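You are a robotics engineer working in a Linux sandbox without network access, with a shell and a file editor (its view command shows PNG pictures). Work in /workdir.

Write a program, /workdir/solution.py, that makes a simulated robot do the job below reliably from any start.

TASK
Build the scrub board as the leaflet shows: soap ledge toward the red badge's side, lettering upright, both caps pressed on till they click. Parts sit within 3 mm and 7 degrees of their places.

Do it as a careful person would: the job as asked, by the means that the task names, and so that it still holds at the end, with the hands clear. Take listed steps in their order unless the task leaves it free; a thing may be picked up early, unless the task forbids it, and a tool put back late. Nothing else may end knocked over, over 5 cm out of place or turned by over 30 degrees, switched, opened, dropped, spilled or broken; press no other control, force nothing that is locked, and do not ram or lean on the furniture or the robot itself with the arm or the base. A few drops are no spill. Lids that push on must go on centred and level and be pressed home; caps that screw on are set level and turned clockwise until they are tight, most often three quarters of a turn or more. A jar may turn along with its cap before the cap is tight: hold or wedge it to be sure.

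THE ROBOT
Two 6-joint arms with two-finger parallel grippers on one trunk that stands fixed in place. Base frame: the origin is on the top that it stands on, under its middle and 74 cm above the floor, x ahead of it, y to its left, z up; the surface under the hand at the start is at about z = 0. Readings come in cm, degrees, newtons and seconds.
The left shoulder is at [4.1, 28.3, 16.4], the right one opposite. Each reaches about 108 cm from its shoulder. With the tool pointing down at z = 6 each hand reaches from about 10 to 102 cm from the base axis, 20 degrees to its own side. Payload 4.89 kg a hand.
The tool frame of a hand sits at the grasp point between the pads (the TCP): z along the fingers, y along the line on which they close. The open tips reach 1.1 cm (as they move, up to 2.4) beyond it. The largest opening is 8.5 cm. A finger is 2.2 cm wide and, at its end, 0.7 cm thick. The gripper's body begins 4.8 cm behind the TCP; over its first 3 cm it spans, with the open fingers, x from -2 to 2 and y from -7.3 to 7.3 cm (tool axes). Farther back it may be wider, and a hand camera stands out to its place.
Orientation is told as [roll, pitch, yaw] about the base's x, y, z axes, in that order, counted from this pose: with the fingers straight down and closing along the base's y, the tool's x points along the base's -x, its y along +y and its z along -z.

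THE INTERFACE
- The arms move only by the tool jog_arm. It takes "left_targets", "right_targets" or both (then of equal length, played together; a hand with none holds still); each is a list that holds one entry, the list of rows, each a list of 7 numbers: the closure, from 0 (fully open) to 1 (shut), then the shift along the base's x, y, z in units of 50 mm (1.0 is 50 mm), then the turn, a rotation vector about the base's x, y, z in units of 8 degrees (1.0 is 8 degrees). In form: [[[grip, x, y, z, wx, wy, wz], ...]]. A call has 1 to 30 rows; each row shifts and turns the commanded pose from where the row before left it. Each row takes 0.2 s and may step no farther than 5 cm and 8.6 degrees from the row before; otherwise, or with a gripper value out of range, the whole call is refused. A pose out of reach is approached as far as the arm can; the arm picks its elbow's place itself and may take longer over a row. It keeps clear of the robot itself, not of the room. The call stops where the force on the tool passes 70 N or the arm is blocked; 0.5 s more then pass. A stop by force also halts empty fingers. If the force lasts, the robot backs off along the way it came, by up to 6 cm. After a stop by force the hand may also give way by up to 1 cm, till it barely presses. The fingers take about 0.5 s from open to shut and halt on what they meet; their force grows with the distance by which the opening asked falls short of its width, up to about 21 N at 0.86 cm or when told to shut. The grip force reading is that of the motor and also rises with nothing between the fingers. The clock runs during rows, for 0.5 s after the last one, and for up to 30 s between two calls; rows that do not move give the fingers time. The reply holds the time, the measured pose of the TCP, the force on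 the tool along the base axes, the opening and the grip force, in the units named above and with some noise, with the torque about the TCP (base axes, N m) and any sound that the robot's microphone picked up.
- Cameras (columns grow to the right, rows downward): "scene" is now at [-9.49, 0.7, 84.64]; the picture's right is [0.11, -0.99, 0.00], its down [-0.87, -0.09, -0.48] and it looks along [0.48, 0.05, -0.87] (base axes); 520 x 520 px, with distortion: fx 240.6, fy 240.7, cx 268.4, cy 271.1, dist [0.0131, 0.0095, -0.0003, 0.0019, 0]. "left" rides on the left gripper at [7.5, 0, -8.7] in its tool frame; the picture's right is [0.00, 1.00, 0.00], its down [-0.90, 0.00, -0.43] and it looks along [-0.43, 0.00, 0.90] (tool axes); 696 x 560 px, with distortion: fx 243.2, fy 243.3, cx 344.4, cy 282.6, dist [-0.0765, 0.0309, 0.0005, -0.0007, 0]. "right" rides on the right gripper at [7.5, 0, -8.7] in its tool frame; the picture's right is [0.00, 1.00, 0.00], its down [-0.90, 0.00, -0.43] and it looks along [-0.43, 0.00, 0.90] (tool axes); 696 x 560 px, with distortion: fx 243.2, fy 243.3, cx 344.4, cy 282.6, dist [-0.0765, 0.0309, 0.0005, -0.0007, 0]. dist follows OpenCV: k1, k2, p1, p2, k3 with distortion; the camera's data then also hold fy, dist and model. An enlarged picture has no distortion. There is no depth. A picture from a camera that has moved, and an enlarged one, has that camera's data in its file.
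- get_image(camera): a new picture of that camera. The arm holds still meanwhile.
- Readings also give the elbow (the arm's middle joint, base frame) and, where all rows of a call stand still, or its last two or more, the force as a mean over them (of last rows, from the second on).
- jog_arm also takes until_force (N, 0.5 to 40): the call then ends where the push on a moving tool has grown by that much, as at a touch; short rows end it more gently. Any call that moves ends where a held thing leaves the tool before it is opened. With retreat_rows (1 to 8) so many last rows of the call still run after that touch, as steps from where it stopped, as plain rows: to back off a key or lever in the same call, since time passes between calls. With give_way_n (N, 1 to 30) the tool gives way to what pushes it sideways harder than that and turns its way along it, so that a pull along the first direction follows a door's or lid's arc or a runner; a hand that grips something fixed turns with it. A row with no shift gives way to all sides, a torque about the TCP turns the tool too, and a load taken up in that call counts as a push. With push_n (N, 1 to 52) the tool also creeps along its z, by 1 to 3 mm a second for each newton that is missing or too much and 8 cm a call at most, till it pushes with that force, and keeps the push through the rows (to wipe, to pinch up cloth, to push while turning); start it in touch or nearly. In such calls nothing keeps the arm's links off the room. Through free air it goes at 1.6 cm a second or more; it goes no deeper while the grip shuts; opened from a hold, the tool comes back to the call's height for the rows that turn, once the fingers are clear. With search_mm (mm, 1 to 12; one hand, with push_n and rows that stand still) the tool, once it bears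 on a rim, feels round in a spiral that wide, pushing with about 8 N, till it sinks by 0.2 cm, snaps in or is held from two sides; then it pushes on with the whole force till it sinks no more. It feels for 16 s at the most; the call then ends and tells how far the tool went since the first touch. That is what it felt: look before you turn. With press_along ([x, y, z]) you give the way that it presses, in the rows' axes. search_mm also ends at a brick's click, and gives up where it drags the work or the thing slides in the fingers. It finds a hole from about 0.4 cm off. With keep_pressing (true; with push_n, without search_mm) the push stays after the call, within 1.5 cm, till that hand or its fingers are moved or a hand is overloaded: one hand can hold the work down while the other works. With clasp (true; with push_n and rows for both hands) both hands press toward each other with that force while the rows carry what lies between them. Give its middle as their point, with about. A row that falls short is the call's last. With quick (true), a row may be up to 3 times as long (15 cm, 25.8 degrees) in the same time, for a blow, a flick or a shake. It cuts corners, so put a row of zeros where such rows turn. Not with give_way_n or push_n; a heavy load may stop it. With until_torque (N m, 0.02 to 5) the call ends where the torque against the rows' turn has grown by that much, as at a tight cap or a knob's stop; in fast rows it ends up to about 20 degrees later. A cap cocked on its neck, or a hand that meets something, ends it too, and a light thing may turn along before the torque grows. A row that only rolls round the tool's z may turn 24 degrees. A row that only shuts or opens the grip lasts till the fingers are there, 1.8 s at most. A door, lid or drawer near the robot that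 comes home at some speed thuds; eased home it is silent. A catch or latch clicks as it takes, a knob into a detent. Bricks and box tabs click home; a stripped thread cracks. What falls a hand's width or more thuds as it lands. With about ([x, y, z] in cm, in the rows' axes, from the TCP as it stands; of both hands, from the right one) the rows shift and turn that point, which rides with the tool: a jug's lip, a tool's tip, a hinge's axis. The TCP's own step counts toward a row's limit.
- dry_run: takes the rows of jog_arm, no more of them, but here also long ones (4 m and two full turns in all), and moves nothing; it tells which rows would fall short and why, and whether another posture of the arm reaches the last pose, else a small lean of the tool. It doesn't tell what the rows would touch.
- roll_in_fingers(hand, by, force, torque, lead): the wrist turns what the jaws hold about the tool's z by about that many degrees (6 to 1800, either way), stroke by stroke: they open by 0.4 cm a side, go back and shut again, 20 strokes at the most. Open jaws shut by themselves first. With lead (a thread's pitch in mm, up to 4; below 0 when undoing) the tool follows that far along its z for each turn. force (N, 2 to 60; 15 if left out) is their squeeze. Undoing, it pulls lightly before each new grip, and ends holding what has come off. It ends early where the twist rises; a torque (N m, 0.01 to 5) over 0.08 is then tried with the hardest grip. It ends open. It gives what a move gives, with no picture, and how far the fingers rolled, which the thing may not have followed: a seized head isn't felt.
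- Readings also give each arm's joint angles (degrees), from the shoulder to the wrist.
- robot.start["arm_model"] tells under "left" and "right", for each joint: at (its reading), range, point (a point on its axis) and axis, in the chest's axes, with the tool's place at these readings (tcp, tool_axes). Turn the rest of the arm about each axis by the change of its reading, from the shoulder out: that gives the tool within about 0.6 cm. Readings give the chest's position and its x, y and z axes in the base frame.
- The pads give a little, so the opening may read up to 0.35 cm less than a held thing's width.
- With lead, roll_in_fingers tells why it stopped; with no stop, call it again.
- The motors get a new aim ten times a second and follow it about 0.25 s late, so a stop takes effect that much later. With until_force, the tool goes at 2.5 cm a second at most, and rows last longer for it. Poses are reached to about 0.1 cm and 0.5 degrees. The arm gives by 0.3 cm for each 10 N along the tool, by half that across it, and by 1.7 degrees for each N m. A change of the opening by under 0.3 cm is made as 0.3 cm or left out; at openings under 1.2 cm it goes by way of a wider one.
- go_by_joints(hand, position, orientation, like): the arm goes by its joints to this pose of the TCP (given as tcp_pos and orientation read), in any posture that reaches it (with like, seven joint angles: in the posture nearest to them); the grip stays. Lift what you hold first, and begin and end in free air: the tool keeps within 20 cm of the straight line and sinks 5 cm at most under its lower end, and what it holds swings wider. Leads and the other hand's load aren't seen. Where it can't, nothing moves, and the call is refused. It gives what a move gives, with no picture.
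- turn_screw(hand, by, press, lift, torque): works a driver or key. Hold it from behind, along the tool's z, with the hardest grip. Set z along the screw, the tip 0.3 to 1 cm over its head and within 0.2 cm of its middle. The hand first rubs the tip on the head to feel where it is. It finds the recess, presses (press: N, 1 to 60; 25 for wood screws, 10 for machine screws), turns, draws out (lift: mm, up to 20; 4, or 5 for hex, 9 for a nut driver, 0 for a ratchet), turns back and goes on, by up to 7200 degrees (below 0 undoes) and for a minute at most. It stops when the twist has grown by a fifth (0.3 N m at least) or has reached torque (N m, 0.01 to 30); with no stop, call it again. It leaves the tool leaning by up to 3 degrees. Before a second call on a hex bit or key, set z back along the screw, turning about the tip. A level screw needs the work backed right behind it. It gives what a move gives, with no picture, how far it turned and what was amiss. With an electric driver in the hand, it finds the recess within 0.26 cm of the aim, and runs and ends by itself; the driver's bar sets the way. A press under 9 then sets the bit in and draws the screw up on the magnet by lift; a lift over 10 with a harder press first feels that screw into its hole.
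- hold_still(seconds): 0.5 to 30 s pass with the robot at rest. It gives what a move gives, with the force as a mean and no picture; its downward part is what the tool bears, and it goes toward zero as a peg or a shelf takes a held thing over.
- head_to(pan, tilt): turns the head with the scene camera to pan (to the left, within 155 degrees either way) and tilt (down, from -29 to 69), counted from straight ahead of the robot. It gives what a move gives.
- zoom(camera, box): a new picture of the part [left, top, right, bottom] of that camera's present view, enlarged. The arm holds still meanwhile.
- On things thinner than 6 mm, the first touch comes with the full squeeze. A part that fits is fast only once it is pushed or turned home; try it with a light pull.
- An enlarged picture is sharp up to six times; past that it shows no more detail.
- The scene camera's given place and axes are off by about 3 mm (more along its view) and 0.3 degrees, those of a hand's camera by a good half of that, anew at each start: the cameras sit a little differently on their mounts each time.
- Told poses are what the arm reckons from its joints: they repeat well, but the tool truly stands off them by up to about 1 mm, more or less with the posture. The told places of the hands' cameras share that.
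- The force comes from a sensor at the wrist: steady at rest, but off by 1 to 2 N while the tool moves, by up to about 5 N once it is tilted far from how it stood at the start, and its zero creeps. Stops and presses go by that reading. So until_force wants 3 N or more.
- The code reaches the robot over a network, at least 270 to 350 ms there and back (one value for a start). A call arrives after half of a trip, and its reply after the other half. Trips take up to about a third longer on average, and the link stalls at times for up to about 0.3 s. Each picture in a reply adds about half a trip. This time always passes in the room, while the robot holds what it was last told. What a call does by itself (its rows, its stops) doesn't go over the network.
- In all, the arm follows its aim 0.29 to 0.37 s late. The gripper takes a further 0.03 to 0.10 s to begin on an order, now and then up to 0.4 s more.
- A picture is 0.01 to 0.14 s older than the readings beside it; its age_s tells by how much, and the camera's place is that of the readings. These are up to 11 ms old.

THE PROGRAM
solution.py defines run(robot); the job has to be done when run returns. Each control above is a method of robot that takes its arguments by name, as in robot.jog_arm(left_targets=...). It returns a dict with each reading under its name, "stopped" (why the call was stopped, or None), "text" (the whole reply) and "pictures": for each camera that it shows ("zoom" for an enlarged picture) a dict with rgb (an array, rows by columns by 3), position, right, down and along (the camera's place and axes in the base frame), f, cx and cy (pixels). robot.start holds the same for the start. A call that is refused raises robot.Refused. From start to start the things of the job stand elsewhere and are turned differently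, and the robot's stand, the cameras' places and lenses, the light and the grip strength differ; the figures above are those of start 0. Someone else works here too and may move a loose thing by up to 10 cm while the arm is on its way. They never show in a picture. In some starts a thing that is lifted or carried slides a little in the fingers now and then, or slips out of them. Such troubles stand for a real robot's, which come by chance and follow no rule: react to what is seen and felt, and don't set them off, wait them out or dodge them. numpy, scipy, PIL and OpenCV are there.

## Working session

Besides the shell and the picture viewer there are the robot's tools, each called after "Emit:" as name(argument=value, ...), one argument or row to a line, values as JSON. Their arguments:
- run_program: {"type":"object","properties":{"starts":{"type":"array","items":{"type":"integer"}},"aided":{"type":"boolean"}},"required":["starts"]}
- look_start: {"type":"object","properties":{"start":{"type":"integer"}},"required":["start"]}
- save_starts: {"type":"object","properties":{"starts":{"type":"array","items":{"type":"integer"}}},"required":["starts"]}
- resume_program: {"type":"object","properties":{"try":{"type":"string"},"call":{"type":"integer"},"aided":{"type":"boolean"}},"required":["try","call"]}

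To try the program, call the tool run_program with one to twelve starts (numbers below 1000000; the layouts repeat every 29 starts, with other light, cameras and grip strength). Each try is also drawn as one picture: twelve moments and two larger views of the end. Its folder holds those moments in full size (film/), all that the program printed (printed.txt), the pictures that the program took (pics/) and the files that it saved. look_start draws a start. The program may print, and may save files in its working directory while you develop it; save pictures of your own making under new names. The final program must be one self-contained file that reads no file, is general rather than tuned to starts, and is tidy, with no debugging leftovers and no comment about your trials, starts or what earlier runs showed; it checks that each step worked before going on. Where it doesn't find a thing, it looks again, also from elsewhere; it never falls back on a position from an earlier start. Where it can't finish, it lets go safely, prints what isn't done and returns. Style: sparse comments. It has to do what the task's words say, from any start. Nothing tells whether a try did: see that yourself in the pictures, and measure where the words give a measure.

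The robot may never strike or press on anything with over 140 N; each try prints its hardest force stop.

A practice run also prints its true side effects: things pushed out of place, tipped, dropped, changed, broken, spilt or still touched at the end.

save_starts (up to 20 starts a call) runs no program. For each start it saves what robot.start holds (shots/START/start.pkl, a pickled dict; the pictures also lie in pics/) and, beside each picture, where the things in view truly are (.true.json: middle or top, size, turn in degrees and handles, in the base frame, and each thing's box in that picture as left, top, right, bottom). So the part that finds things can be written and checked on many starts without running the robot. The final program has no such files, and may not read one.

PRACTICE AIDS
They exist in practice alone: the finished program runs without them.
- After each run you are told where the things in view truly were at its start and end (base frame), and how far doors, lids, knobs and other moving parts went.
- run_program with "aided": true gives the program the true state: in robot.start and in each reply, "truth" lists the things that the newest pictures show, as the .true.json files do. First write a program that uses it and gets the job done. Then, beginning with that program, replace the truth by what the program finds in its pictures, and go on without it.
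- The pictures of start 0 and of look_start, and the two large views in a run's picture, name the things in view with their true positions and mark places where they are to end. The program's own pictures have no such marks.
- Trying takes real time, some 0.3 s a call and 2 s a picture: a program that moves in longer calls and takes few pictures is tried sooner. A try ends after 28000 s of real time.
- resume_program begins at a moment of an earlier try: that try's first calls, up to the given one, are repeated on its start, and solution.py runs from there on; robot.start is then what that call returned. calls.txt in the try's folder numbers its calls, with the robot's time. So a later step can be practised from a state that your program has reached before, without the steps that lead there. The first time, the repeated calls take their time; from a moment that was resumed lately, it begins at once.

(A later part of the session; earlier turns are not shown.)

```bash
cd /workdir; ls; wc -l src/*.py solution.py; cat build.sh
```

```text
__pycache__
_m.py
build.sh
dev
ev.sh
lg.sh
m2.py
meas.py
mont.py
pics
runs
shots
solution.py
src
start0
tab.py
tab2.py
tab3.py
tmp
   240 src/a_base.py
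   147 src/b_shapes.py
   175 src/c_vision.py
   332 src/d_find.py
   352 src/e_room.py
   539 src/f_job.py
    82 src/z_dev.py
  1867 solution.py
  3734 total
#!/bin/sh
cd /workdir
if [ "$1" = final ]; then cat src/[a-x]_*.py > solution.py; else cat src/[a-z]_*.py > solution.py; fi
python3 -m py_compile solution.py && wc -l solution.py
```

```bash
cd /workdir; cat src/f_job.py
```

```text
# ---------------------------------------------------------------- the robot

class Setback(Exception):
    """Something went other than planned; a new look round may put it right."""


TROUBLES = Setback, ArithmeticError, LookupError, ValueError


class Worker(Room):
    """Moves the arms and takes the pictures."""

    def __init__(self, robot):
        super().__init__(robot.start)
        self.robot, self.stopped, self.heard = robot, None, ''

    def call(self, control, **arguments):
        try:
            reply = getattr(self.robot, control)(**arguments)
        except self.robot.Refused as refusal:
            for arm in self.arms:
                arm.aim = arm.tool
            raise Setback(f'the robot refused: {refusal}') from refusal
        for arm in self.arms:
            if arm.name + '_tcp_pos' in reply:
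                arm.read(reply)
        self.stopped, self.heard = reply['stopped'], self.heard + str(reply.get('heard', ''))
        for arm in self.arms:
            if arm.held and arm.opening < arm.width - 0.6:
                kind, arm.held, arm.aim = arm.held.kind, None, arm.tool
                raise Setback(f'the {kind} slipped out')
        return reply

    def follow(self, arm, path, **options):
        """Tells whether the hand got to the end of the path."""
        for first in range(0, len(path), 30):
            rows = []
            for T in path[first:first + 30]:
                rows.append([float(v) for v in (arm.closure, *(T - arm.aim)[:3, 3] / 5, *rotvec(arm.aim, T) / 8)])
                arm.aim = T
            self.call('jog_arm', **{arm.name + '_targets': [rows]}, **options)
            if self.stopped or distance(arm.tool, arm.aim) > 1.5 or 'push_n' in options:
                arm.aim = arm.tool
                return False
        return True

    def move(self, arm, *stops, step=2.0, **options):
        legs = [straight(A, B, step, min(8.0, 8 * step)) for A, B in zip((arm.aim, *stops), stops)]
        return self.follow(arm, sum(legs, []), **options)

    def set_opening(self, arm, opening):
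        arm.closure = float(np.clip(1 - opening / FULL_OPENING, 0, 1))
        self.follow(arm, [arm.aim] * 3)

    def go(self, arm, goal, opening=None, but=None):
        """Moves by a free way, with the other arm out of it. An empty hand takes the opening at the top."""
        path = self.way(arm, goal, max(opening or 0, arm.opening), but)
        if path is None and opening is not None and opening < arm.opening - 0.3:
            self.set_opening(arm, opening)
            path = self.way(arm, goal, opening, but)
        if path is None:
            raise Setback(f'no free way for the {arm.name} arm')
        if opening is not None:
            arm.closure = 1 - opening / FULL_OPENING
        if not self.follow(arm, path):
            raise Setback(f'the {arm.name} arm was stopped: {self.stopped}')
        arm.aim = between(arm.aim, arm.tool, 0.5)

    def rise(self, arm, but=None):
        if arm.aim[2, 3] < TRAVEL_Z - 1:
            path = self.climb(arm, arm.aim, arm.opening, margin=0.0, but=but, load=arm.held)
            self.follow(arm, path or straight(arm.aim, at_height(arm.aim, TRAVEL_Z), 2.5))

    def park(self, arm, alone=False):
        """Takes the arm home; the other one first if that is in its way."""
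        if distance(arm.aim, arm.home) > 2:
            if not alone and not self.way(arm, arm.home, arm.opening):
                self.park(self.other(arm), True)
            self.go(arm, arm.home)

    def look(self, arm, points=None):
        """A new view of the hand's camera, enlarged round the points if there are any."""
        if points is not None:
            wide = self.view(arm, arm.tool)
            size, pixels = np.array(wide.rgb.shape[1::-1]), wide.project(points)
            pixels = np.clip(pixels, 0, size)
            half = size * np.clip((np.ptp(pixels, axis=0) / size).max() * 0.55 + 0.02, 1 / 12, 0.5)
            middle = np.clip((pixels.min(0) + pixels.max(0)) / 2, half, size - half)
            if half[0] < 0.4 * size[0]:
                reply = self.call('zoom', camera=arm.name, box=[int(v) for v in (*middle - half, *middle + half)])
                return self.view(arm, arm.tool, reply['pictures']['zoom'])
        picture = self.call('get_image', camera=arm.name)['pictures'][arm.name]
        return self.view(arm, arm.tool, picture)

    def look_from(self, eye, thing, points, arms=None, yaw=None):
        arms = arms or sorted(self.arms, key=lambda arm: -arm.side * thing.place[1])
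        arm, T = self.viewpoint(arms, points, eye, thing, yaw)
        if arm:
            self.park(self.other(arm))
        if arm and not self.way(arm, T, arm.opening):
            arm, T = self.viewpoint([arm], points, eye, thing, yaw, [self.parked(arm)])
        if arm is None:
            raise Setback(f'no place from which to see the {thing.kind}')
        self.go(arm, T)
        return self.look(arm, np.vstack([points + step for step in grid([-1, 1], [-1, 1], [0])]))


# ---------------------------------------------------------------- the job

# Where the hands look round from: x, y toward the arm's own side, yaw.
SURVEYS = [[(47, 30, 0), (47, 8, 0), (24, 8, 0), (28, 26, 0)],
           [(30, 34, 70), (52, 22, -90), (38, 0, 90), (20, 14, -60)],
           [(56, 14, 0), (36, 16, 45), (18, 18, 0), (36, 40, -45)]]
MOST_SETBACKS = 20


class Builder(Worker):
    def __init__(self, robot):
        super().__init__(robot)
        self.done = self.surveys = 0
        self.blanks, self.offered = [], False

    def survey(self):
        """Looks round with both hands, each time from other places, and finds all that is not yet built in."""
        views = []
        for arm in self.arms:
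            self.park(self.other(arm))
            for x, y, yaw in SURVEYS[0] + (SURVEYS[1 + self.surveys % 2] if self.surveys else []):
                T = upright_tool(x, y * arm.side, TRAVEL_Z, yaw * arm.side)
                if self.way(arm, T, FULL_OPENING):
                    self.go(arm, T, FULL_OPENING)
                    views.append(self.look(arm))
            if arm.grey is None:
                arm.grey = table_colour([v for v in views if v.arm is arm])
        self.surveys += 1
        self.locate_fixed_things(views)
        self.locate_parts(views)
        while self.offered and self.done < len(STEPS) and self.lacks(STEPS[self.done][0]):
            if not self.confirm_step(self.arms):
                break

    def lacks(self, kind):
        """Whether fewer loose parts of this kind are known than are still needed."""
        return sum(t.kind == kind for t in self.loose) < sum(k == kind for k, _ in STEPS[self.done:])

    def locate_fixed_things(self, views):
        board = self.board or find_board(views)
        if board is None or board.score < 0.4:
            raise Setback('the parts board is not in sight')
        self.board, self.fixtures = board, fixtures(*board.place[:2])
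        frame = self.frame and fit(self.frame, (0.3, 0.3, 0.05, 0.3, 0.3, 1.5), views)
        if frame and frame.score > SURE:
            self.frame = frame
        else:
            self.frame = None
            self.study_frame(find_frame(frame_shape(self.done), views, board), views)
        leaflet = find_leaflet(views, board)
        if leaflet and leaflet.score > 0.5:
            self.leaflet = leaflet

    def study_frame(self, frame, views):
        """Looks at the frame from both sides, which tells the badge's side and trues up the cameras."""
        if frame is None or frame.score < 0.4:
            raise Setback('the frame is not in sight')
        close = [self.look_from(frame.place + 8 * side * frame.T[:3, 1], frame, frame.corners, [arm], heading(frame.T) + yaw)
                 for arm in self.arms[::-1] for side, yaw in ((1, 0), (-1, 180))]
        adjust([frame, self.board], [(0.2, 0.2, 0.1, 0.5, 0.5, 0.5), (0.2, 0.2, 0.01, 0.01, 0.01, 0.5)],
               views + close, arms=self.arms)
        for T in sorted((frame.T, frame.T @ turn(Z, 180)), key=lambda T: -T[0, 1]) if frame.score > 0.5 else ():
            badge = apply(T, grid(np.linspace(-2.7, 2.7, 19), [-1.26], [2.1, 2.4, 2.7]))
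            view = self.look_from(frame.place - 19 * T[:3, 1], frame, badge)
            if colour_share('cap', badge, [view], [frame]) > 0.3:
                self.frame = frame.at(T)
                return
        raise Setback('the badge is not in sight')

    def locate_parts(self, views):
        """Finds the loose parts. Where too few of a kind are sure, the doubtful ones get a closer look."""
        self.loose, doubtful = [], []
        fixed, wanted = self.things(), collections.Counter(kind for kind, _ in STEPS[self.done:])
        charts = functools.cache(lambda height: Chart(views, floor_height(self.board, MAP) + height, fixed))
        self.bare = cv2.erode(cv2.blur(charts(1.1).evidence('table'), (3, 3)), np.ones((9, 9))) > 0.6
        for kind in filter(wanted.get, ('cap', 'ledge', 'wood', 'rail', 'panel', 'zinc')):
            found = (find_caps(views, fixed, charts) + caps_on(self.frame, views) if kind == 'cap'
                     else find_bars(kind, wanted[kind], views, self.board, self.things(), charts, self.blanks))
            self.loose += [t for t in found[:wanted[kind]] if t.score > SURE]
            doubtful += found
        looks = collections.Counter()
        for part in sorted(doubtful, key=lambda t: -t.score):
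            if self.lacks(part.kind) and looks[part.kind] < wanted[part.kind] + 2 and self.has_room_for(part):
                looks[part.kind] += 1
                with contextlib.suppress(Setback):
                    self.inspect(part)

    def has_room_for(self, part, apart=0.5):
        """Whether such a part could lie there: out of the fixed things, and not in another part's place."""
        points = body_points(part)
        return (all(t.gap(points).mean() > apart for t in self.loose)
                and all(t.gap(points).min() > least for t, least in ((self.fixtures, -1.5), (self.leaflet, 0.1)) if t)
                and all(np.linalg.norm((points - arm.base)[:, :2], axis=1).min() > 7 for arm in self.arms))

    def inspect(self, part):
        """Looks closely at a part from several sides. Gives its new fit, or None if it is not there, and the views."""
        bearings = (0, 120, 240) if part.kind == 'cap' else (90, 270)
        others, swing = self.things(part), heading(part.T) + (0, 0, 30, -30)[self.surveys % 4]
        views = [self.look_from(part.place + apply(turn(Z, swing + a), 13 * X), part, part.corners) for a in bearings]
        if part.kind == 'cap':
            seen = fit_cap(part.place, views, self.board, others)
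        else:
            rolls = [roll for *_, some in LIES[part.kind] for roll in some]
            seen = fit_bar(part.kind, *part.place[:2], heading(part.T), rolls, views, self.board, others, True)
        self.loose = [t for t in self.loose if t is not part]
        if seen.score < (0.35 if part.kind == 'cap' else 0.47) or not self.has_room_for(seen, 0.0):
            self.blanks.append(part)
            return None, views
        if part.kind == 'panel':
            up = lettering_up(seen, views, others)
            if abs(up) < 0.1:
                return None, views
            seen.T = seen.T if up > 0 else seen.T @ turn(Y, 180)
        self.loose.append(seen)
        return seen, views

    def take(self, arm, part, grasp, opening, views=()):
        """Closes the hand on a part, after a last look from close by."""
        self.go(arm, grasp_pose(part, grasp) @ BACK_OFF, opening, part)
        view, others = self.look(arm), self.things(part)
        if fit(part, (0.2, 0.2, 0.2, 2, 2, 2), [view], others).score < 0.42:
            raise Setback(f'the {part.kind} is no longer where it was')
        goal = grasp_pose(fit(part, (0.15, 0.15, 0.1, 2, 1, 1), [*views, view], others), grasp)
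        self.move(arm, goal @ shift(z=-3.5), step=1.0)
        if not self.move(arm, goal, step=0.4, until_force=5):
            self.follow(arm, [arm.aim @ shift(z=-0.25)])
        if distance(arm.tool, goal) < 0.7:
            self.set_opening(arm, 0)
        if distance(arm.tool, goal) > 0.7 or not -0.5 < arm.opening - grasp.width < 0.3:
            self.set_opening(arm, opening)
            self.move(arm, arm.aim @ BACK_OFF, step=1.5)
            raise Setback(f'the grip on the {part.kind} failed')
        arm.held, arm.width = part.at(inv(grasp.T)), grasp.width
        self.loose = [t for t in self.loose if t is not part]

    def check_hold(self, arm, views):
        """Measures how the part sits in the hand."""
        kind = arm.held.kind
        load, others = arm.load(), self.things()
        closing = np.abs(arm.held.T[1, :3])
        if kind == 'cap':
            load.T = pose(load.place, axes_from(load.T[:3, 2], np.cross(arm.tool[:3, 1], load.T[:3, 2])))
            closing = Y
        doubt = np.hstack([0.03 + 0.2 * (1 - closing), 0.4 + 2 * closing])
        seen = fit(load, doubt, views, others)
        if seen.score < SURE:
            swung = [load.at(arm.tool @ turn(Y, a) @ inv(arm.tool) @ load.T) for a in range(-30, 31, 6)]
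            other = best_of(fit(t, doubt * (1 + 1.5 * (doubt == doubt[:3].max())), views, others) for t in swung)
            seen = other if other.score > seen.score + 0.04 else seen
        if seen.score < (0.52 if kind == 'cap' else 0.4):
            raise Setback(f'the {kind} is not seen well in the hand')
        arm.held = seen.at(inv(arm.tool) @ seen.T)
        arm.held.score = seen.score

    def release(self, arm):
        self.set_opening(arm, arm.width + 1.6)
        part, arm.held, arm.source = arm.load(), None, None
        return part

    def set_down(self, arm):
        self.park(self.other(arm))
        goal = self.plan_set_down(arm)
        goal = arm.source if goal is None else goal
        if goal is None:
            raise Setback(f'no free spot for the {arm.held.kind}')
        self.go(arm, shift(z=2) @ goal)
        return self.lay_down(arm, goal[2, 3] - 0.1)

    def lay_down(self, arm, lowest):
        self.move(arm, at_height(arm.aim, lowest), step=0.25, until_force=3)
        part = self.release(arm)
        self.loose.append(part)
        self.move(arm, arm.aim @ shift(z=-4), step=1.0)
        self.rise(arm, part)
        return part

    def hand_over(self, giver, seat):
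        taker = self.other(giver)
        self.park(taker)
        plan = self.plan_handover(giver, seat)
        if plan is None:
            return None
        self.go(giver, plan[0])
        view = self.look(giver)
        self.check_hold(giver, [view])
        self.take(taker, giver.load(), plan[1], plan[1].width + 2, [view])
        self.release(giver)
        self.move(giver, giver.aim @ BACK_OFF, step=1.0)
        self.park(giver)
        return taker

    def pick(self, part, seat=None):
        """Picks the part up, if need be after dragging it out. Gives the arm that holds it, or None if there is no way."""
        for _ in range(3):
            seen, views = self.inspect(part)
            if seen is None:
                raise Setback(f'the {part.kind} is not where it was')
            plan = self.plan_pick(seen, seat) or self.plan_drag(seen)
            if plan is None:
                break
            arm = plan.arm
            self.park(self.other(arm))
            self.take(arm, seen, plan.grasp, plan.opening, views)
            arm.source = arm.aim
            if plan.drag is None:
                self.rise(arm)
                self.check_hold(arm, [self.look(arm)])
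                return arm
            self.move(arm, SKIM @ arm.source, step=0.4)
            self.move(arm, SKIM @ plan.drag @ arm.source, step=0.5, until_force=8)
            part = self.lay_down(arm, arm.source[2, 3] - BOARD_TOP)
        return None

    def put_aside(self, part):
        arm = self.pick(part)
        return arm and self.set_down(arm)

    def fetch(self, kind, seat):
        """Picks up the handiest part of this kind; parts that lie in its way are put aside."""
        for _ in range(4):
            parts = [t for t in self.loose if t.kind == kind]
            if len(parts) > 1 and kind != 'cap':
                parts.sort(key=lambda t: getattr(self.plan_pick(t, seat), 'cost', 99) - 5 * t.score)
            arm = next(filter(None, (self.pick(t, seat) for t in parts)), None)
            if arm or not parts:
                return arm
            gaps = {t: min(p.gap(apply(t.T, t.shape.skin)).min() for p in parts) for t in self.loose if t.kind != kind}
            if not any(self.put_aside(t) for t in sorted(gaps, key=gaps.get) if gaps[t] < 7):
                break
        return None

    def regrip(self, arm, seat):
        on_its_side = arm.held.kind != 'cap' and all(lean(look @ inv(arm.held.T)) > 50 for look in same_looks(arm.held.kind))
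        return on_its_side and self.hand_over(arm, seat) or self.pick(self.set_down(arm), seat)

    def side_views(self, holder):
        """What the other hand sees of the frame's top, shifted so that the frame lies where the holder sees it."""
        view = self.look(self.other(holder), apply(self.frame.T, grid([-11, 11], [-2, 2], [17, 29])))
        seen = fit(self.frame, (0.15, 0.15, 0.1, 0.1, 0.1, 0.2), [view], [holder.load()])
        view.told = self.frame.T @ inv(seen.T) @ view.told
        view.correct()
        return [view] if seen.score > 0.4 else []

    def track_frame(self, arm, view, first=None):
        """Measures the frame in this view, and in the first one too; since then it must not have moved."""
        doubt = np.array([0.25, 0.25, 0.04, 0.3, 0.1, 1.0])
        frame = best_of(fit(self.frame, doubt * share, [view], [arm.load()]) for share in (0.3, 1))
        if frame.score < 0.45 or first and np.abs(frame.corners - self.frame.corners).max() > 0.3:
            raise Setback('the frame is no longer where it was')
        view.blockers.append(arm.load())
        self.frame = fit(frame, doubt / 2, [first, view] if first else [view])
        view.blockers.pop()

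    def over_seat(self, arm, seated, height, aside=0.0):
        return self.frame.T @ shift(0, aside, height) @ seated @ inv(arm.held.T)

    def plan_seating(self, arm, seat):
        return self.seating(arm, arm.held.kind, inv(arm.held.T), arm.width, seat)

    def hover(self, arm, seat, entry):
        """Holds the part level beside the frame's top and measures both. Gives the view."""
        view = None
        for _ in range(3):
            plan, before = self.plan_seating(arm, seat), arm.held
            if plan is None:
                break
            beside = self.over_seat(arm, plan[0], entry, math.copysign(5, (inv(self.frame.T) @ arm.aim)[1, 3]))
            self.go(arm, at_height(beside, max(TRAVEL_Z, beside[2, 3])))
            view = self.look(arm)
            self.track_frame(arm, view)
            self.check_hold(arm, [view])
            view.blockers.append(arm.load())
            if np.linalg.norm(rotvec(before.T, arm.held.T)) < 6:
                break
        return view

    def insert(self, arm, seat):
        """Lines the held part up with the frame, lowers it as far as the hand can go, and lets it go.
        Tells whether that worked."""
        entry, up = entry_height(arm.held.kind, seat), self.frame.T[:3, 2]
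        for _ in range(3):
            self.park(self.other(arm))
            first = self.hover(arm, seat, entry)
            plan = self.plan_seating(arm, seat)
            if plan is None:
                break
            self.offered = True
            self.go(arm, self.over_seat(arm, plan[0], entry + 0.3))
            post = self.lookout(arm, arm.aim, seat)
            if post is not None:
                self.go(self.other(arm), post)
            view = self.look(arm)
            self.track_frame(arm, view, first)
            self.check_hold(arm, [view, *self.side_views(arm)])
            plan = self.plan_seating(arm, seat)
            if plan is None:
                break
            top = self.over_seat(arm, plan[0], entry + 1.5)
            if self.lower(arm, *plan, entry):
                self.release(arm)
            self.move(arm, shift(*up * ((top - arm.aim)[:3, 3] @ up)) @ arm.aim)
            if arm.held is None:
                return True
        return False

    def lower(self, arm, seated, lowest, entry):
        """Tells whether the part went in. It is checked once its ends should be in the frame."""
        def descend(*stops, step=0.25, force=4):
            self.move(arm, *stops, step=step, until_force=force)
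            return (inv(self.frame.T @ shift(*seated[:3, 3])) @ arm.load().T)[2, 3]

        inside, kind = entry - ENTRY_GAP - 1.2, arm.held.kind
        if kind == 'cap':
            return descend(self.over_seat(arm, seated, entry), self.over_seat(arm, seated, 0), step=0.2) < entry - ENTRY_GAP - 0.25
        stops = [self.over_seat(arm, seated, h) for h in (entry, inside)] if kind == 'rail' else self.way_in(arm, seated)
        if descend(*stops, force=5 if kind == 'rail' else 9) > inside + 0.3:
            return False
        self.check_hold(arm, [self.look(arm), *self.side_views(arm)])
        if np.abs(apply(inv(self.frame.T), arm.load().corners)[:, 2].reshape(2, 4).min(1)
                  - (seated[2, 3] + inside + SHAPES[kind].bounds[0, 2])).max() > 0.7:
            return False
        goal = self.over_seat(arm, seated, lowest or -0.1)
        return any(descend(goal, step=0.5, force=force) < lowest + 0.4 for force in (4, 7))

    def press_cap(self, seat, arms):
        """Presses the cap with the shut fingertips; tells whether it clicked."""
        above = self.frame.T @ shift(*seat) @ shift(z=1.05 + tip_reach(0) + 1.5)
        options = [(arm, above @ turn(Z, yaw) @ DOWN) for arm in arms for yaw in range(0, 360, 30)]
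        options = [(arm, T) for arm, T in options if self.is_free(arm, T, 0, rival=self.parked(arm))]
        if not options:
            return False
        arm, T = min(options, key=lambda o: distance(o[0].aim, o[1]) + abs(o[0].twist(o[1]) - o[0].twist(o[0].aim)) / 30)
        self.park(self.other(arm))
        self.go(arm, T @ shift(z=-2), 0)
        self.set_opening(arm, 0)
        self.move(arm, T, step=1)
        self.move(arm, T @ shift(z=1.8), step=0.2, until_force=4)
        for force in (16, 26, 36):
            if not self.clicked():
                self.follow(arm, [arm.aim] * 8, push_n=force)
        self.move(arm, arm.aim @ shift(z=-4), step=1)
        return self.clicked()

    def clicked(self):
        return 'snap' in self.heard or 'click' in self.heard

    def is_seated(self, arms):
        """Looks from the side, and in doubt from the other side too, whether the part of this step is in its seat."""
        kind, seat = STEPS[self.done]
        part = Thing(kind, self.frame.T @ shift(*seat))
        points = np.vstack([part.corners, apply(part.T, 3 * np.vstack([np.eye(3), -np.eye(3)]))])
        near = -1 if kind == 'ledge' else np.sign(-self.frame.T[0, 1])
        for side in (near, -near):
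            view = self.look_from(part.place + 14 * side * self.frame.T[:3, 1], self.frame, points, arms)
            frame = fit(Thing('frame', self.frame.T, frame_shape(self.done + 1)), (0.08, 0.1, 0.05, 0.2, 0.1, 0.4), [view])
            if shows_seated(view, self.frame if kind == 'cap' else self.frame.at(frame.T), kind, seat):
                return True
        return False

    def clear_the_way(self):
        """Moves aside those parts that the frame would shut in after the next step."""
        now, later = self.frame, Thing('frame', self.frame.T, frame_shape(self.done + 1))
        for part in [t for t in self.loose if now.gap(t.corners).min() < 8]:
            self.frame = later
            blocked = self.plan_pick(part) is None
            self.frame = now
            if blocked and self.plan_pick(part):
                self.put_aside(part)

    def do_step(self):
        kind, seat = STEPS[self.done]
        self.clear_the_way()
        arm, self.heard = self.fetch(kind, seat), ''
        for tries in range(7):
            if arm is None or tries == 6:
                raise Setback(f'the {kind} does not go in' if arm else f'no {kind} can be picked up')
            if self.insert(arm, seat):
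                break
            arm = self.regrip(arm, seat)
        if not self.confirm_step([arm]):
            raise Setback(f'the {kind} is not in its seat')
        self.offered = False

    def confirm_step(self, arms):
        """Goes on to the next step if the part of this one is in its seat. A cap is pressed home first."""
        kind, seat = STEPS[self.done]
        if not self.is_seated(arms):
            return False
        if kind == 'cap' and not (self.clicked() or self.press_cap(seat, arms)):
            raise Setback('the cap did not click')
        self.done, self.heard = self.done + 1, ''
        self.frame = Thing('frame', self.frame.T, frame_shape(self.done))
        return True

    def let_go(self):
        for arm in self.arms:
            self.rise(arm)
        for arm in self.arms:
            if arm.held:
                self.set_down(arm)

    def build(self):
        setbacks, lost = 0, True
        while self.done < len(STEPS) and setbacks < MOST_SETBACKS:
            try:
                if lost:
                    self.let_go()
                    self.survey()
                    lost = False
                else:
                    self.do_step()
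            except TROUBLES as setback:
                print(f'Step {self.done + 1}: {setback}.')
                setbacks, lost = setbacks + 1, True

    def finish(self):
        self.let_go()
        for arm in self.arms:
            self.park(arm)


def run(robot):
    builder = Builder(robot)
    builder.build()
    try:
        builder.finish()
    except TROUBLES as setback:
        print(f'At the end: {setback}.')
    missing = [kind for kind, _ in STEPS[builder.done:]]
    print('Not done: ' + ', '.join(missing) if missing else 'The scrub board is built.')
```

```bash
cd /workdir; cat src/b_shapes.py src/c_vision.py
```

```text
# ---------------------------------------------------------------- shapes

def edge(p, q, first, second, sharp=True, step=0.5, least=4):
    """Points along an edge: place, direction, the normals of its two faces, and whether it is sharp."""
    p, q = np.array(p, float), np.array(q, float)
    n = int(np.clip(np.linalg.norm(q - p) / step, least, 24))
    places = p + np.outer((np.arange(n) + 0.5) / n, q - p)
    return np.hstack([places, np.tile([*unit(q - p), *first, *second, sharp], (n, 1))])


def box_edges(boxes):
    edges = []
    for b, k, i, j in itertools.product(boxes, range(3), (0, 1), (0, 1)):
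        a, c = (k + 1) % 3, (k + 2) % 3
        p, q = b.copy()
        p[a] = q[a] = b[i, a]
        p[c] = q[c] = b[j, c]
        first, second = np.eye(3)[a] * (2 * i - 1), np.eye(3)[c] * (2 * j - 1)
        e = edge(p, q, first, second)
        beside = [box_distance(e[:, :3] + 0.02 * d, boxes) for d in (first - second, second - first)]
        edges.append(e[np.minimum(*beside) > 0])
    return edges


def painted(x, y, z0, z1):
    """A rectangle on the upright face at y."""
    corners, normal = grid([-x, x], [y], [z0, z1])[[0, 1, 3, 2]], Y * np.sign(y)
    return np.vstack([edge(p, q, normal, normal) for p, q in zip(corners, np.roll(corners, -1, 0))])


def turned(profile, x=0.0, sharp=False, n=24):
    """Edges of a round body about z, from its outline as (radius, z) going up."""
    edges = []
    slopes = [unit((b[1] - a[1], a[0] - b[0])) for a, b in zip(profile, profile[1:])]
    for a in np.arange(n) * 2 * np.pi / n:
        out, before, after = (np.array([math.cos(t), math.sin(t), 0]) for t in a + np.array([0, -1, 1]) * np.pi / n)
        points = [x * X + r * out + z * Z for r, z in profile]
        for k, (s, c) in enumerate(slopes):
            if s > 0.1:
                edges.append(edge(*points[k:k + 2], s * before + c * Z, s * after + c * Z, False, 0.3, 2))
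            if k:
                below = slopes[k - 1][0] * out + slopes[k - 1][1] * Z
                edges.append([[*points[k], *np.cross(Z, out), *below, *(s * out + c * Z), sharp]])
    return np.vstack(edges)


class Shape:
    """Boxes that enclose a thing, and the edges by which it is found. x is its length and z its up."""

    def __init__(self, solid=(), marks=(), envelope=(), filling=()):
        self.drawn, self.marks = np.reshape(solid, (-1, 2, 3)), marks
        self.solid = np.reshape([*solid, *filling], (-1, 2, 3))
        self.boxes = np.array([*self.solid, *envelope])
        self.bounds = np.array([self.boxes[:, 0].min(0), self.boxes[:, 1].max(0)])

    def edges(self):
        return np.vstack([*box_edges(self.drawn), *self.marks])

    def skin(self):
        points = np.vstack([box_surface(b, 0.8) for b in self.boxes])
        return points[box_distance(points, self.boxes) > -0.05]


@functools.cache
def hand_shape(opening):
    return Shape(envelope=hand_boxes(opening))


def centred(x, y, z):
    return box(-x, x, -y, y, -z, z)


def slat_shape(face, rib):
    return Shape([centred(8, 0.27, 1), centred(7.3, face, 1), centred(7.3, 0.65, rib)])


@functools.cache
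def frame_shape(steps_done):
    solid, marks, dowels = [box(-8.12, 8.12, -1.2, 1.2, 1.3, BAR_TOP)], [], []
    for s in (-1, 1):
        solid += [box(s * 8.12, s * 10.21, -1.2, 1.2, 1.25, POST_TOP), box(s * 7.22, s * 10.39, -6.2, 6.2, 0, 1.25)]
        for t in (-1, 1):
            solid += [box(s * 7.41, s * 8.12, t * 0.34, t * 1.2, 1.25, POST_TOP - 0.6),
                      box(s * 7.41, s * 8.12, t * 0.55, t * 1.2, POST_TOP - 0.6, POST_TOP)]
        dowels.append(box(s * DOWEL - 0.5, s * DOWEL + 0.5, -0.5, 0.5, POST_TOP, DOWEL_TOP))
        marks.append(turned([(0.5, POST_TOP), (0.5, DOWEL_TOP - 0.25), (0.33, DOWEL_TOP), (0, DOWEL_TOP)], s * DOWEL))
    filling = [b + seat for kind, seat in STEPS[:steps_done] for b in SHAPES[kind].boxes]
    return Shape(solid, marks, dowels, filling)


def panel_shape():
    border = [painted(x, y, -z, z) for y in (-0.6, 0.6) for x, z in ((6.87, 1.8), (6.68, 1.61))]
    return Shape([centred(8, 0.27, 2.2), centred(7.3, 0.6, 2.2)], border)


def rail_shape():
    holes = np.vstack([turned([(0.7, 0.7), (0.6, 0.7), (0, 0.7)], s * DOWEL, True, 16) for s in (-1, 1)])
    return Shape([centred(10.8, 1.5, 0.7)], [holes, holes * np.append(np.tile([1, 1, -1], 4), 1)])


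BOARD_TOP, BAR_TOP, POST_TOP, DOWEL_TOP, DOWEL = 0.9, 3.5, 23.55, 26.2, 9.17
CAP_OUTLINE = [(0, -1.05), (1.1, -1.05), (1.1, 0.55), (0.5, 1.05), (0, 1.05)]
PEGS = [box(x - 0.5, x + 0.5, y - 0.4, y + 0.4, BOARD_TOP, 1.8) for x in (-28.1, -16.3) for y in (10, 12)]
SHAPES = {
    'zinc': slat_shape(0.53, 0.68),
    'wood': slat_shape(0.44, 0.5),
    'ledge': Shape([box(-8, 8, -0.27, 0.27, -0.7, 0.65), box(-7.28, 7.28, -2.98, 0.62, -0.7, 0.65),
                    box(-7.28, 7.28, -2.98, -2.6, -0.7, 1.2)]),
    'panel': panel_shape(),
    'rail': rail_shape(),
    'cap': Shape(marks=[turned(CAP_OUTLINE, n=32)], envelope=[centred(1.1, 1.1, 1.05)]),
    'board': Shape([box(-32, 32, -13.47, 13.47, 0, 0.8)], envelope=[box(-32, 32, -13.5, 13.5, 0.8, BOARD_TOP), *PEGS]),
    'leaflet': Shape(marks=[painted(21, -0.01, 0, 30)], envelope=[box(-21, 21, 0, 17, 0, 30)]),
}

# The leaflet's steps, with each part's seat in the frame. The badge is on the frame's -y side.
STEPS = [*(('zinc', (0, 0, z)) for z in (4.5, 6.5, 8.5, 10.5)), *(('wood', (0, 0, z)) for z in (12.5, 14.5, 16.5)),
         ('ledge', (0, 0, 18.2)), ('panel', (0, 0, 21.05)), ('rail', (0, 0, 24.25)),
         ('cap', (DOWEL, 0, 26.0)), ('cap', (-DOWEL, 0, 26.0))]


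class Thing:
    def __init__(self, kind, T, shape=None):
        self.kind, self.T, self.shape, self.score = kind, T, shape or SHAPES[kind], 0.0

    def at(self, T):
        return Thing(self.kind, T, self.shape)

    @property
    def place(self):
        return apply(self.T, self.shape.bounds.mean(0))

    @property
    def corners(self):
        return apply(self.T, grid(*self.shape.bounds.T))

    def gap(self, points):
        return box_distance(apply(inv(self.T), points), self.shape.boxes)

    def is_clear_of(self, points, margin):
        local = apply(inv(self.T), points)
        near = box_distance(local, self.shape.bounds[None]) < margin
        return not near.any() or (box_distance(local[near], self.shape.boxes) >= np.broadcast_to(margin, near.shape)[near]).all()


# ---------------------------------------------------------------- pictures

CAMERA_DOUBT = np.array([0.2, 0.2, 0.3, 0.2, 0.2, 0.2])


def nudge(change):
    return pose(change[:3], Rotation.from_rotvec(change[3:], degrees=True).as_matrix())


class View:
    """A picture of a hand's camera, or one that is only planned, with the robot's parts that hide things in it."""

    def __init__(self, picture, told, arm, tool, blockers, spheres):
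        self.rgb, self.told = np.asarray(picture['rgb']), told
        self.focal = np.array([picture['f'], picture.get('fy', picture['f'])])
        self.middle = np.array([picture['cx'], picture['cy']])
        self.lens = picture.get('dist', np.zeros(5))
        self.arm, self.tool, self.blockers, self.spheres = arm, tool, blockers, spheres
        self.correct()

    def soft(self):
        return cv2.GaussianBlur(self.rgb.astype(np.float32), (0, 0), 0.6)

    def correct(self):
        fix = nudge((self.arm.camera_fix.reshape(2, 3) @ self.tool[:3, :3].T).ravel())
        self.eye, self.axes = self.told[:3, 3] + fix[:3, 3], fix[:3, :3] @ self.told[:3, :3]

    def project(self, points):
        p = (points - self.eye) @ self.axes
        x, y = np.clip(p[:, :2] / np.maximum(p[:, 2:], 0.01), -3, 3).T
        k1, k2, p1, p2, k3 = self.lens
        r = np.minimum(x * x + y * y, 3.5)
        s = 1 + r * (k1 + r * (k2 + r * k3))
        return self.middle + self.focal * np.column_stack([x * s + 2 * p1 * x * y + p2 * (r + 2 * x * x),
                                                           y * s + 2 * p2 * x * y + p1 * (r + 2 * y * y)])

    def sees(self, points, things=()):
        pixels = self.project(points)
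        seen = ((pixels > 3) & (pixels < np.array(self.rgb.shape[1::-1]) - 4)).all(1)
        seen &= (points - self.eye) @ self.axes[:, 2] > 1
        for thing in (*self.blockers, *things):
            back = inv(thing.T)
            seen[seen] = ~hidden_by(apply(back, points[seen]), apply(back, self.eye), thing.shape.boxes, 0.03)
        rays, centres = points[seen] - self.eye, self.spheres[:, :3] - self.eye
        lengths = np.linalg.norm(rays, axis=1, keepdims=True)
        along = rays @ centres.T / lengths
        inside = (centres ** 2).sum(1) - along ** 2 < (self.spheres[:, 3] + 1) ** 2
        seen[seen] = ~((along > 0) & (along < lengths) & inside).any(1)
        return seen


def sample(image, pixels):
    maps = pixels.astype(np.float32).reshape(len(pixels), -1, 2)
    values = cv2.remap(image, maps, None, cv2.INTER_LINEAR, borderMode=cv2.BORDER_REPLICATE)
    return values.reshape(*pixels.shape[:-1], -1)


def visible_edges(thing, view, others):
    e, eye = thing.shape.edges, apply(inv(thing.T), view.eye)
    rays = eye - e[:, :3]
    rays /= np.linalg.norm(rays, axis=1, keepdims=True)
    first, second = (rays * e[:, 6:9]).sum(1) > 0, (rays * e[:, 9:12]).sum(1) > 0
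    e = e[((first != second) | (first & (e[:, 12] > 0))) & (np.abs((rays * e[:, 3:6]).sum(1)) < 0.97)]
    e = e[~hidden_by(e[:, :3], eye, thing.shape.solid, -0.02)]
    return e[view.sees(apply(thing.T, e[:, :3]), others)]


def edge_profiles(view, T, edges, reach, camera_reach=0.0):
    """For each edge point: how its pixel moves with the thing and with the camera, how far it may be off,
    and the picture's slope in steps of a pixel across the edge."""
    points = apply(T, edges[:, :3])
    pixels = view.project(points)
    along = view.project(points + 0.02 * edges[:, 3:6] @ T[:3, :3].T) - pixels
    along /= np.linalg.norm(along, axis=1, keepdims=True) + 1e-12
    across = along[:, ::-1] * (1, -1)
    moves = np.column_stack([((view.project(points + 0.01 * a) - pixels) * across).sum(1) * 100 for a in (X, Y, Z)])
    by_thing, by_camera = (np.hstack([moves @ axes, np.radians(np.cross(points - centre, moves) @ axes)])
                           for centre, axes in ((T[:3, 3], T[:3, :3]), (view.eye, -view.tool[:3, :3])))
    spread = np.clip(np.linalg.norm(np.hstack([by_thing * reach, by_camera * camera_reach]), axis=1), 1.0, 25)
    n = math.ceil(2 * spread.max()) + 2
    spots = pixels[:, None] + np.arange(-n, n + 1)[:, None] * across[:, None]
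    profile = sum(sample(view.soft, spots + k * along[:, None]) for k in (-1.2, 0, 1.2)) / 3
    profile /= profile.mean(1, keepdims=True) + 16
    return by_thing, by_camera, spread, np.linalg.norm(profile[:, 2:] - profile[:, :-2], axis=2) / 2


def peaks(slope):
    """The strength of each peak of the slopes, and its offset from their middle."""
    before, here, after = slope[:, :-2], slope[:, 1:-1], slope[:, 2:]
    strength = np.where((here >= before) & (here > after), here ** 2 / (here ** 2 + 0.035 ** 2), 0)
    fine = 0.5 * (before - after) / np.minimum(before - 2 * here + after, -1e-6) * (strength > 0)
    return strength, np.arange(here.shape[1]) - here.shape[1] // 2 + fine


def balance(edges):
    """Weights by which the few edges across a thing count as much as those along it."""
    along = np.abs(edges[:, 3]) > 0.9
    return np.where(along, 0.5 / (along.mean() + 0.1), 0.5 / (1.1 - along.mean()))


def search(thing, doubt, views, others):
    """Tries all shifts and turns within the doubt, two at a time, and keeps those that meet the most edges."""
    tables = []
    for v in views:
        edges = visible_edges(thing, v, others)
        if len(edges) > 5:
            jacobian, _, spread, slope = edge_profiles(v, thing.T, edges, doubt)
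            width = 2 * math.ceil(np.median(spread) / 5) + 1
            near = cv2.dilate(np.float32(peaks(slope)[0]), np.ones((1, width - 2 or 1)))
            near = cv2.GaussianBlur(near, (0, 0), width / 4, sigmaY=0.01)
            tables.append((jacobian * doubt, near * balance(edges)[:, None]))
    best, steps = np.zeros(6), grid(*[np.linspace(-2, 2, 17)] * 2, [0])[:, :2]
    for pair in ((1, 5), (0, 2), (1, 3), (2, 4), (1, 5), (0, 4)):
        tries = np.tile(best, (len(steps), 1))
        tries[:, pair] = steps
        votes = -0.004 * (tries ** 2).sum(1) * sum(len(j) for j, _ in tables)
        for jacobian, near in tables:
            columns = np.clip(np.rint(jacobian @ tries.T).astype(int) + near.shape[1] // 2, 0, near.shape[1] - 1)
            votes += np.take_along_axis(near, columns, 1).sum(0)
        best = tries[votes.argmax()]
    thing.T = thing.T @ nudge(best * doubt)


def adjust(things, doubts, views, others=(), arms=(), shares=(1, 0.7, 0.5, 0.35, 0.2, 0.1, 0.05, 0)):
    """Moves the things, and the cameras of these arms, till the edges lie on those in the views.
    A doubt tells how far off a thing may be, along and about its own axes."""
    doubt = np.array(list(doubts) + [CAMERA_DOUBT] * len(arms), float)
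    change = np.array([np.zeros(6)] * len(things) + [arm.camera_fix for arm in arms])
    starts = [t.T for t in things]
    for k, share in enumerate(shares):
        if k % 3 == 0:
            seen = [(i, v, visible_edges(t, v, [o for o in (*others, *things) if o is not t and o.kind != 'board']))
                    for i, t in enumerate(things) for v in views]
        rows = []
        for i, v, e in seen:
            if len(e) > 5:
                by_thing, by_camera, spread, slope = edge_profiles(v, things[i].T, e, share * doubt[i],
                                                                   share * CAMERA_DOUBT * (v.arm in arms))
                strength, offset = peaks(slope)
                best = np.arange(len(e)), (strength * np.exp(-0.5 * (offset / spread[:, None]) ** 2)).argmax(1)
                jacobian = np.zeros((len(e), *doubt.shape))
                jacobian[:, i] = by_thing
                if v.arm in arms:
                    jacobian[:, len(things) + arms.index(v.arm)] = by_camera
                rows.append((np.full(len(e), i), balance(e), jacobian.reshape(len(e), -1), spread, offset[best],
                             strength[best]))
        if not rows:
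            return
        owner, worth, jacobian, spread, offset, strength = map(np.concatenate, zip(*rows))
        rest = offset
        for tight in (1, 0.6, 0.4):
            weighted = jacobian.T * strength / ((tight * spread) ** 2 + rest ** 2) / 4
            step = np.linalg.solve(weighted @ jacobian + np.diag(doubt.ravel() ** -2),
                                   weighted @ offset - (change / doubt ** 2).ravel())
            rest = offset - jacobian @ step
        change += step.reshape(-1, 6)
        for t, start, c in zip(things, starts, change):
            t.T = start @ nudge(c)
        for arm, c in zip(arms, change[len(things):]):
            arm.camera_fix = c.copy()
        for v in views if arms else ():
            v.correct()
    for i, t in enumerate(things):
        agreement = (worth * strength * np.exp(-0.5 * (rest / 0.9) ** 2))[owner == i]
        t.score = float(agreement.sum() / (worth[owner == i].sum() + 5))


def fit(guess, doubt, views, others=()):
    thing, doubt = guess.at(guess.T), np.array(doubt, float)
    search(thing, doubt, views, others)
    adjust([thing], [doubt], views, others, shares=(0.3, 0.2, 0.12, 0.06, 0))
    return thing
```

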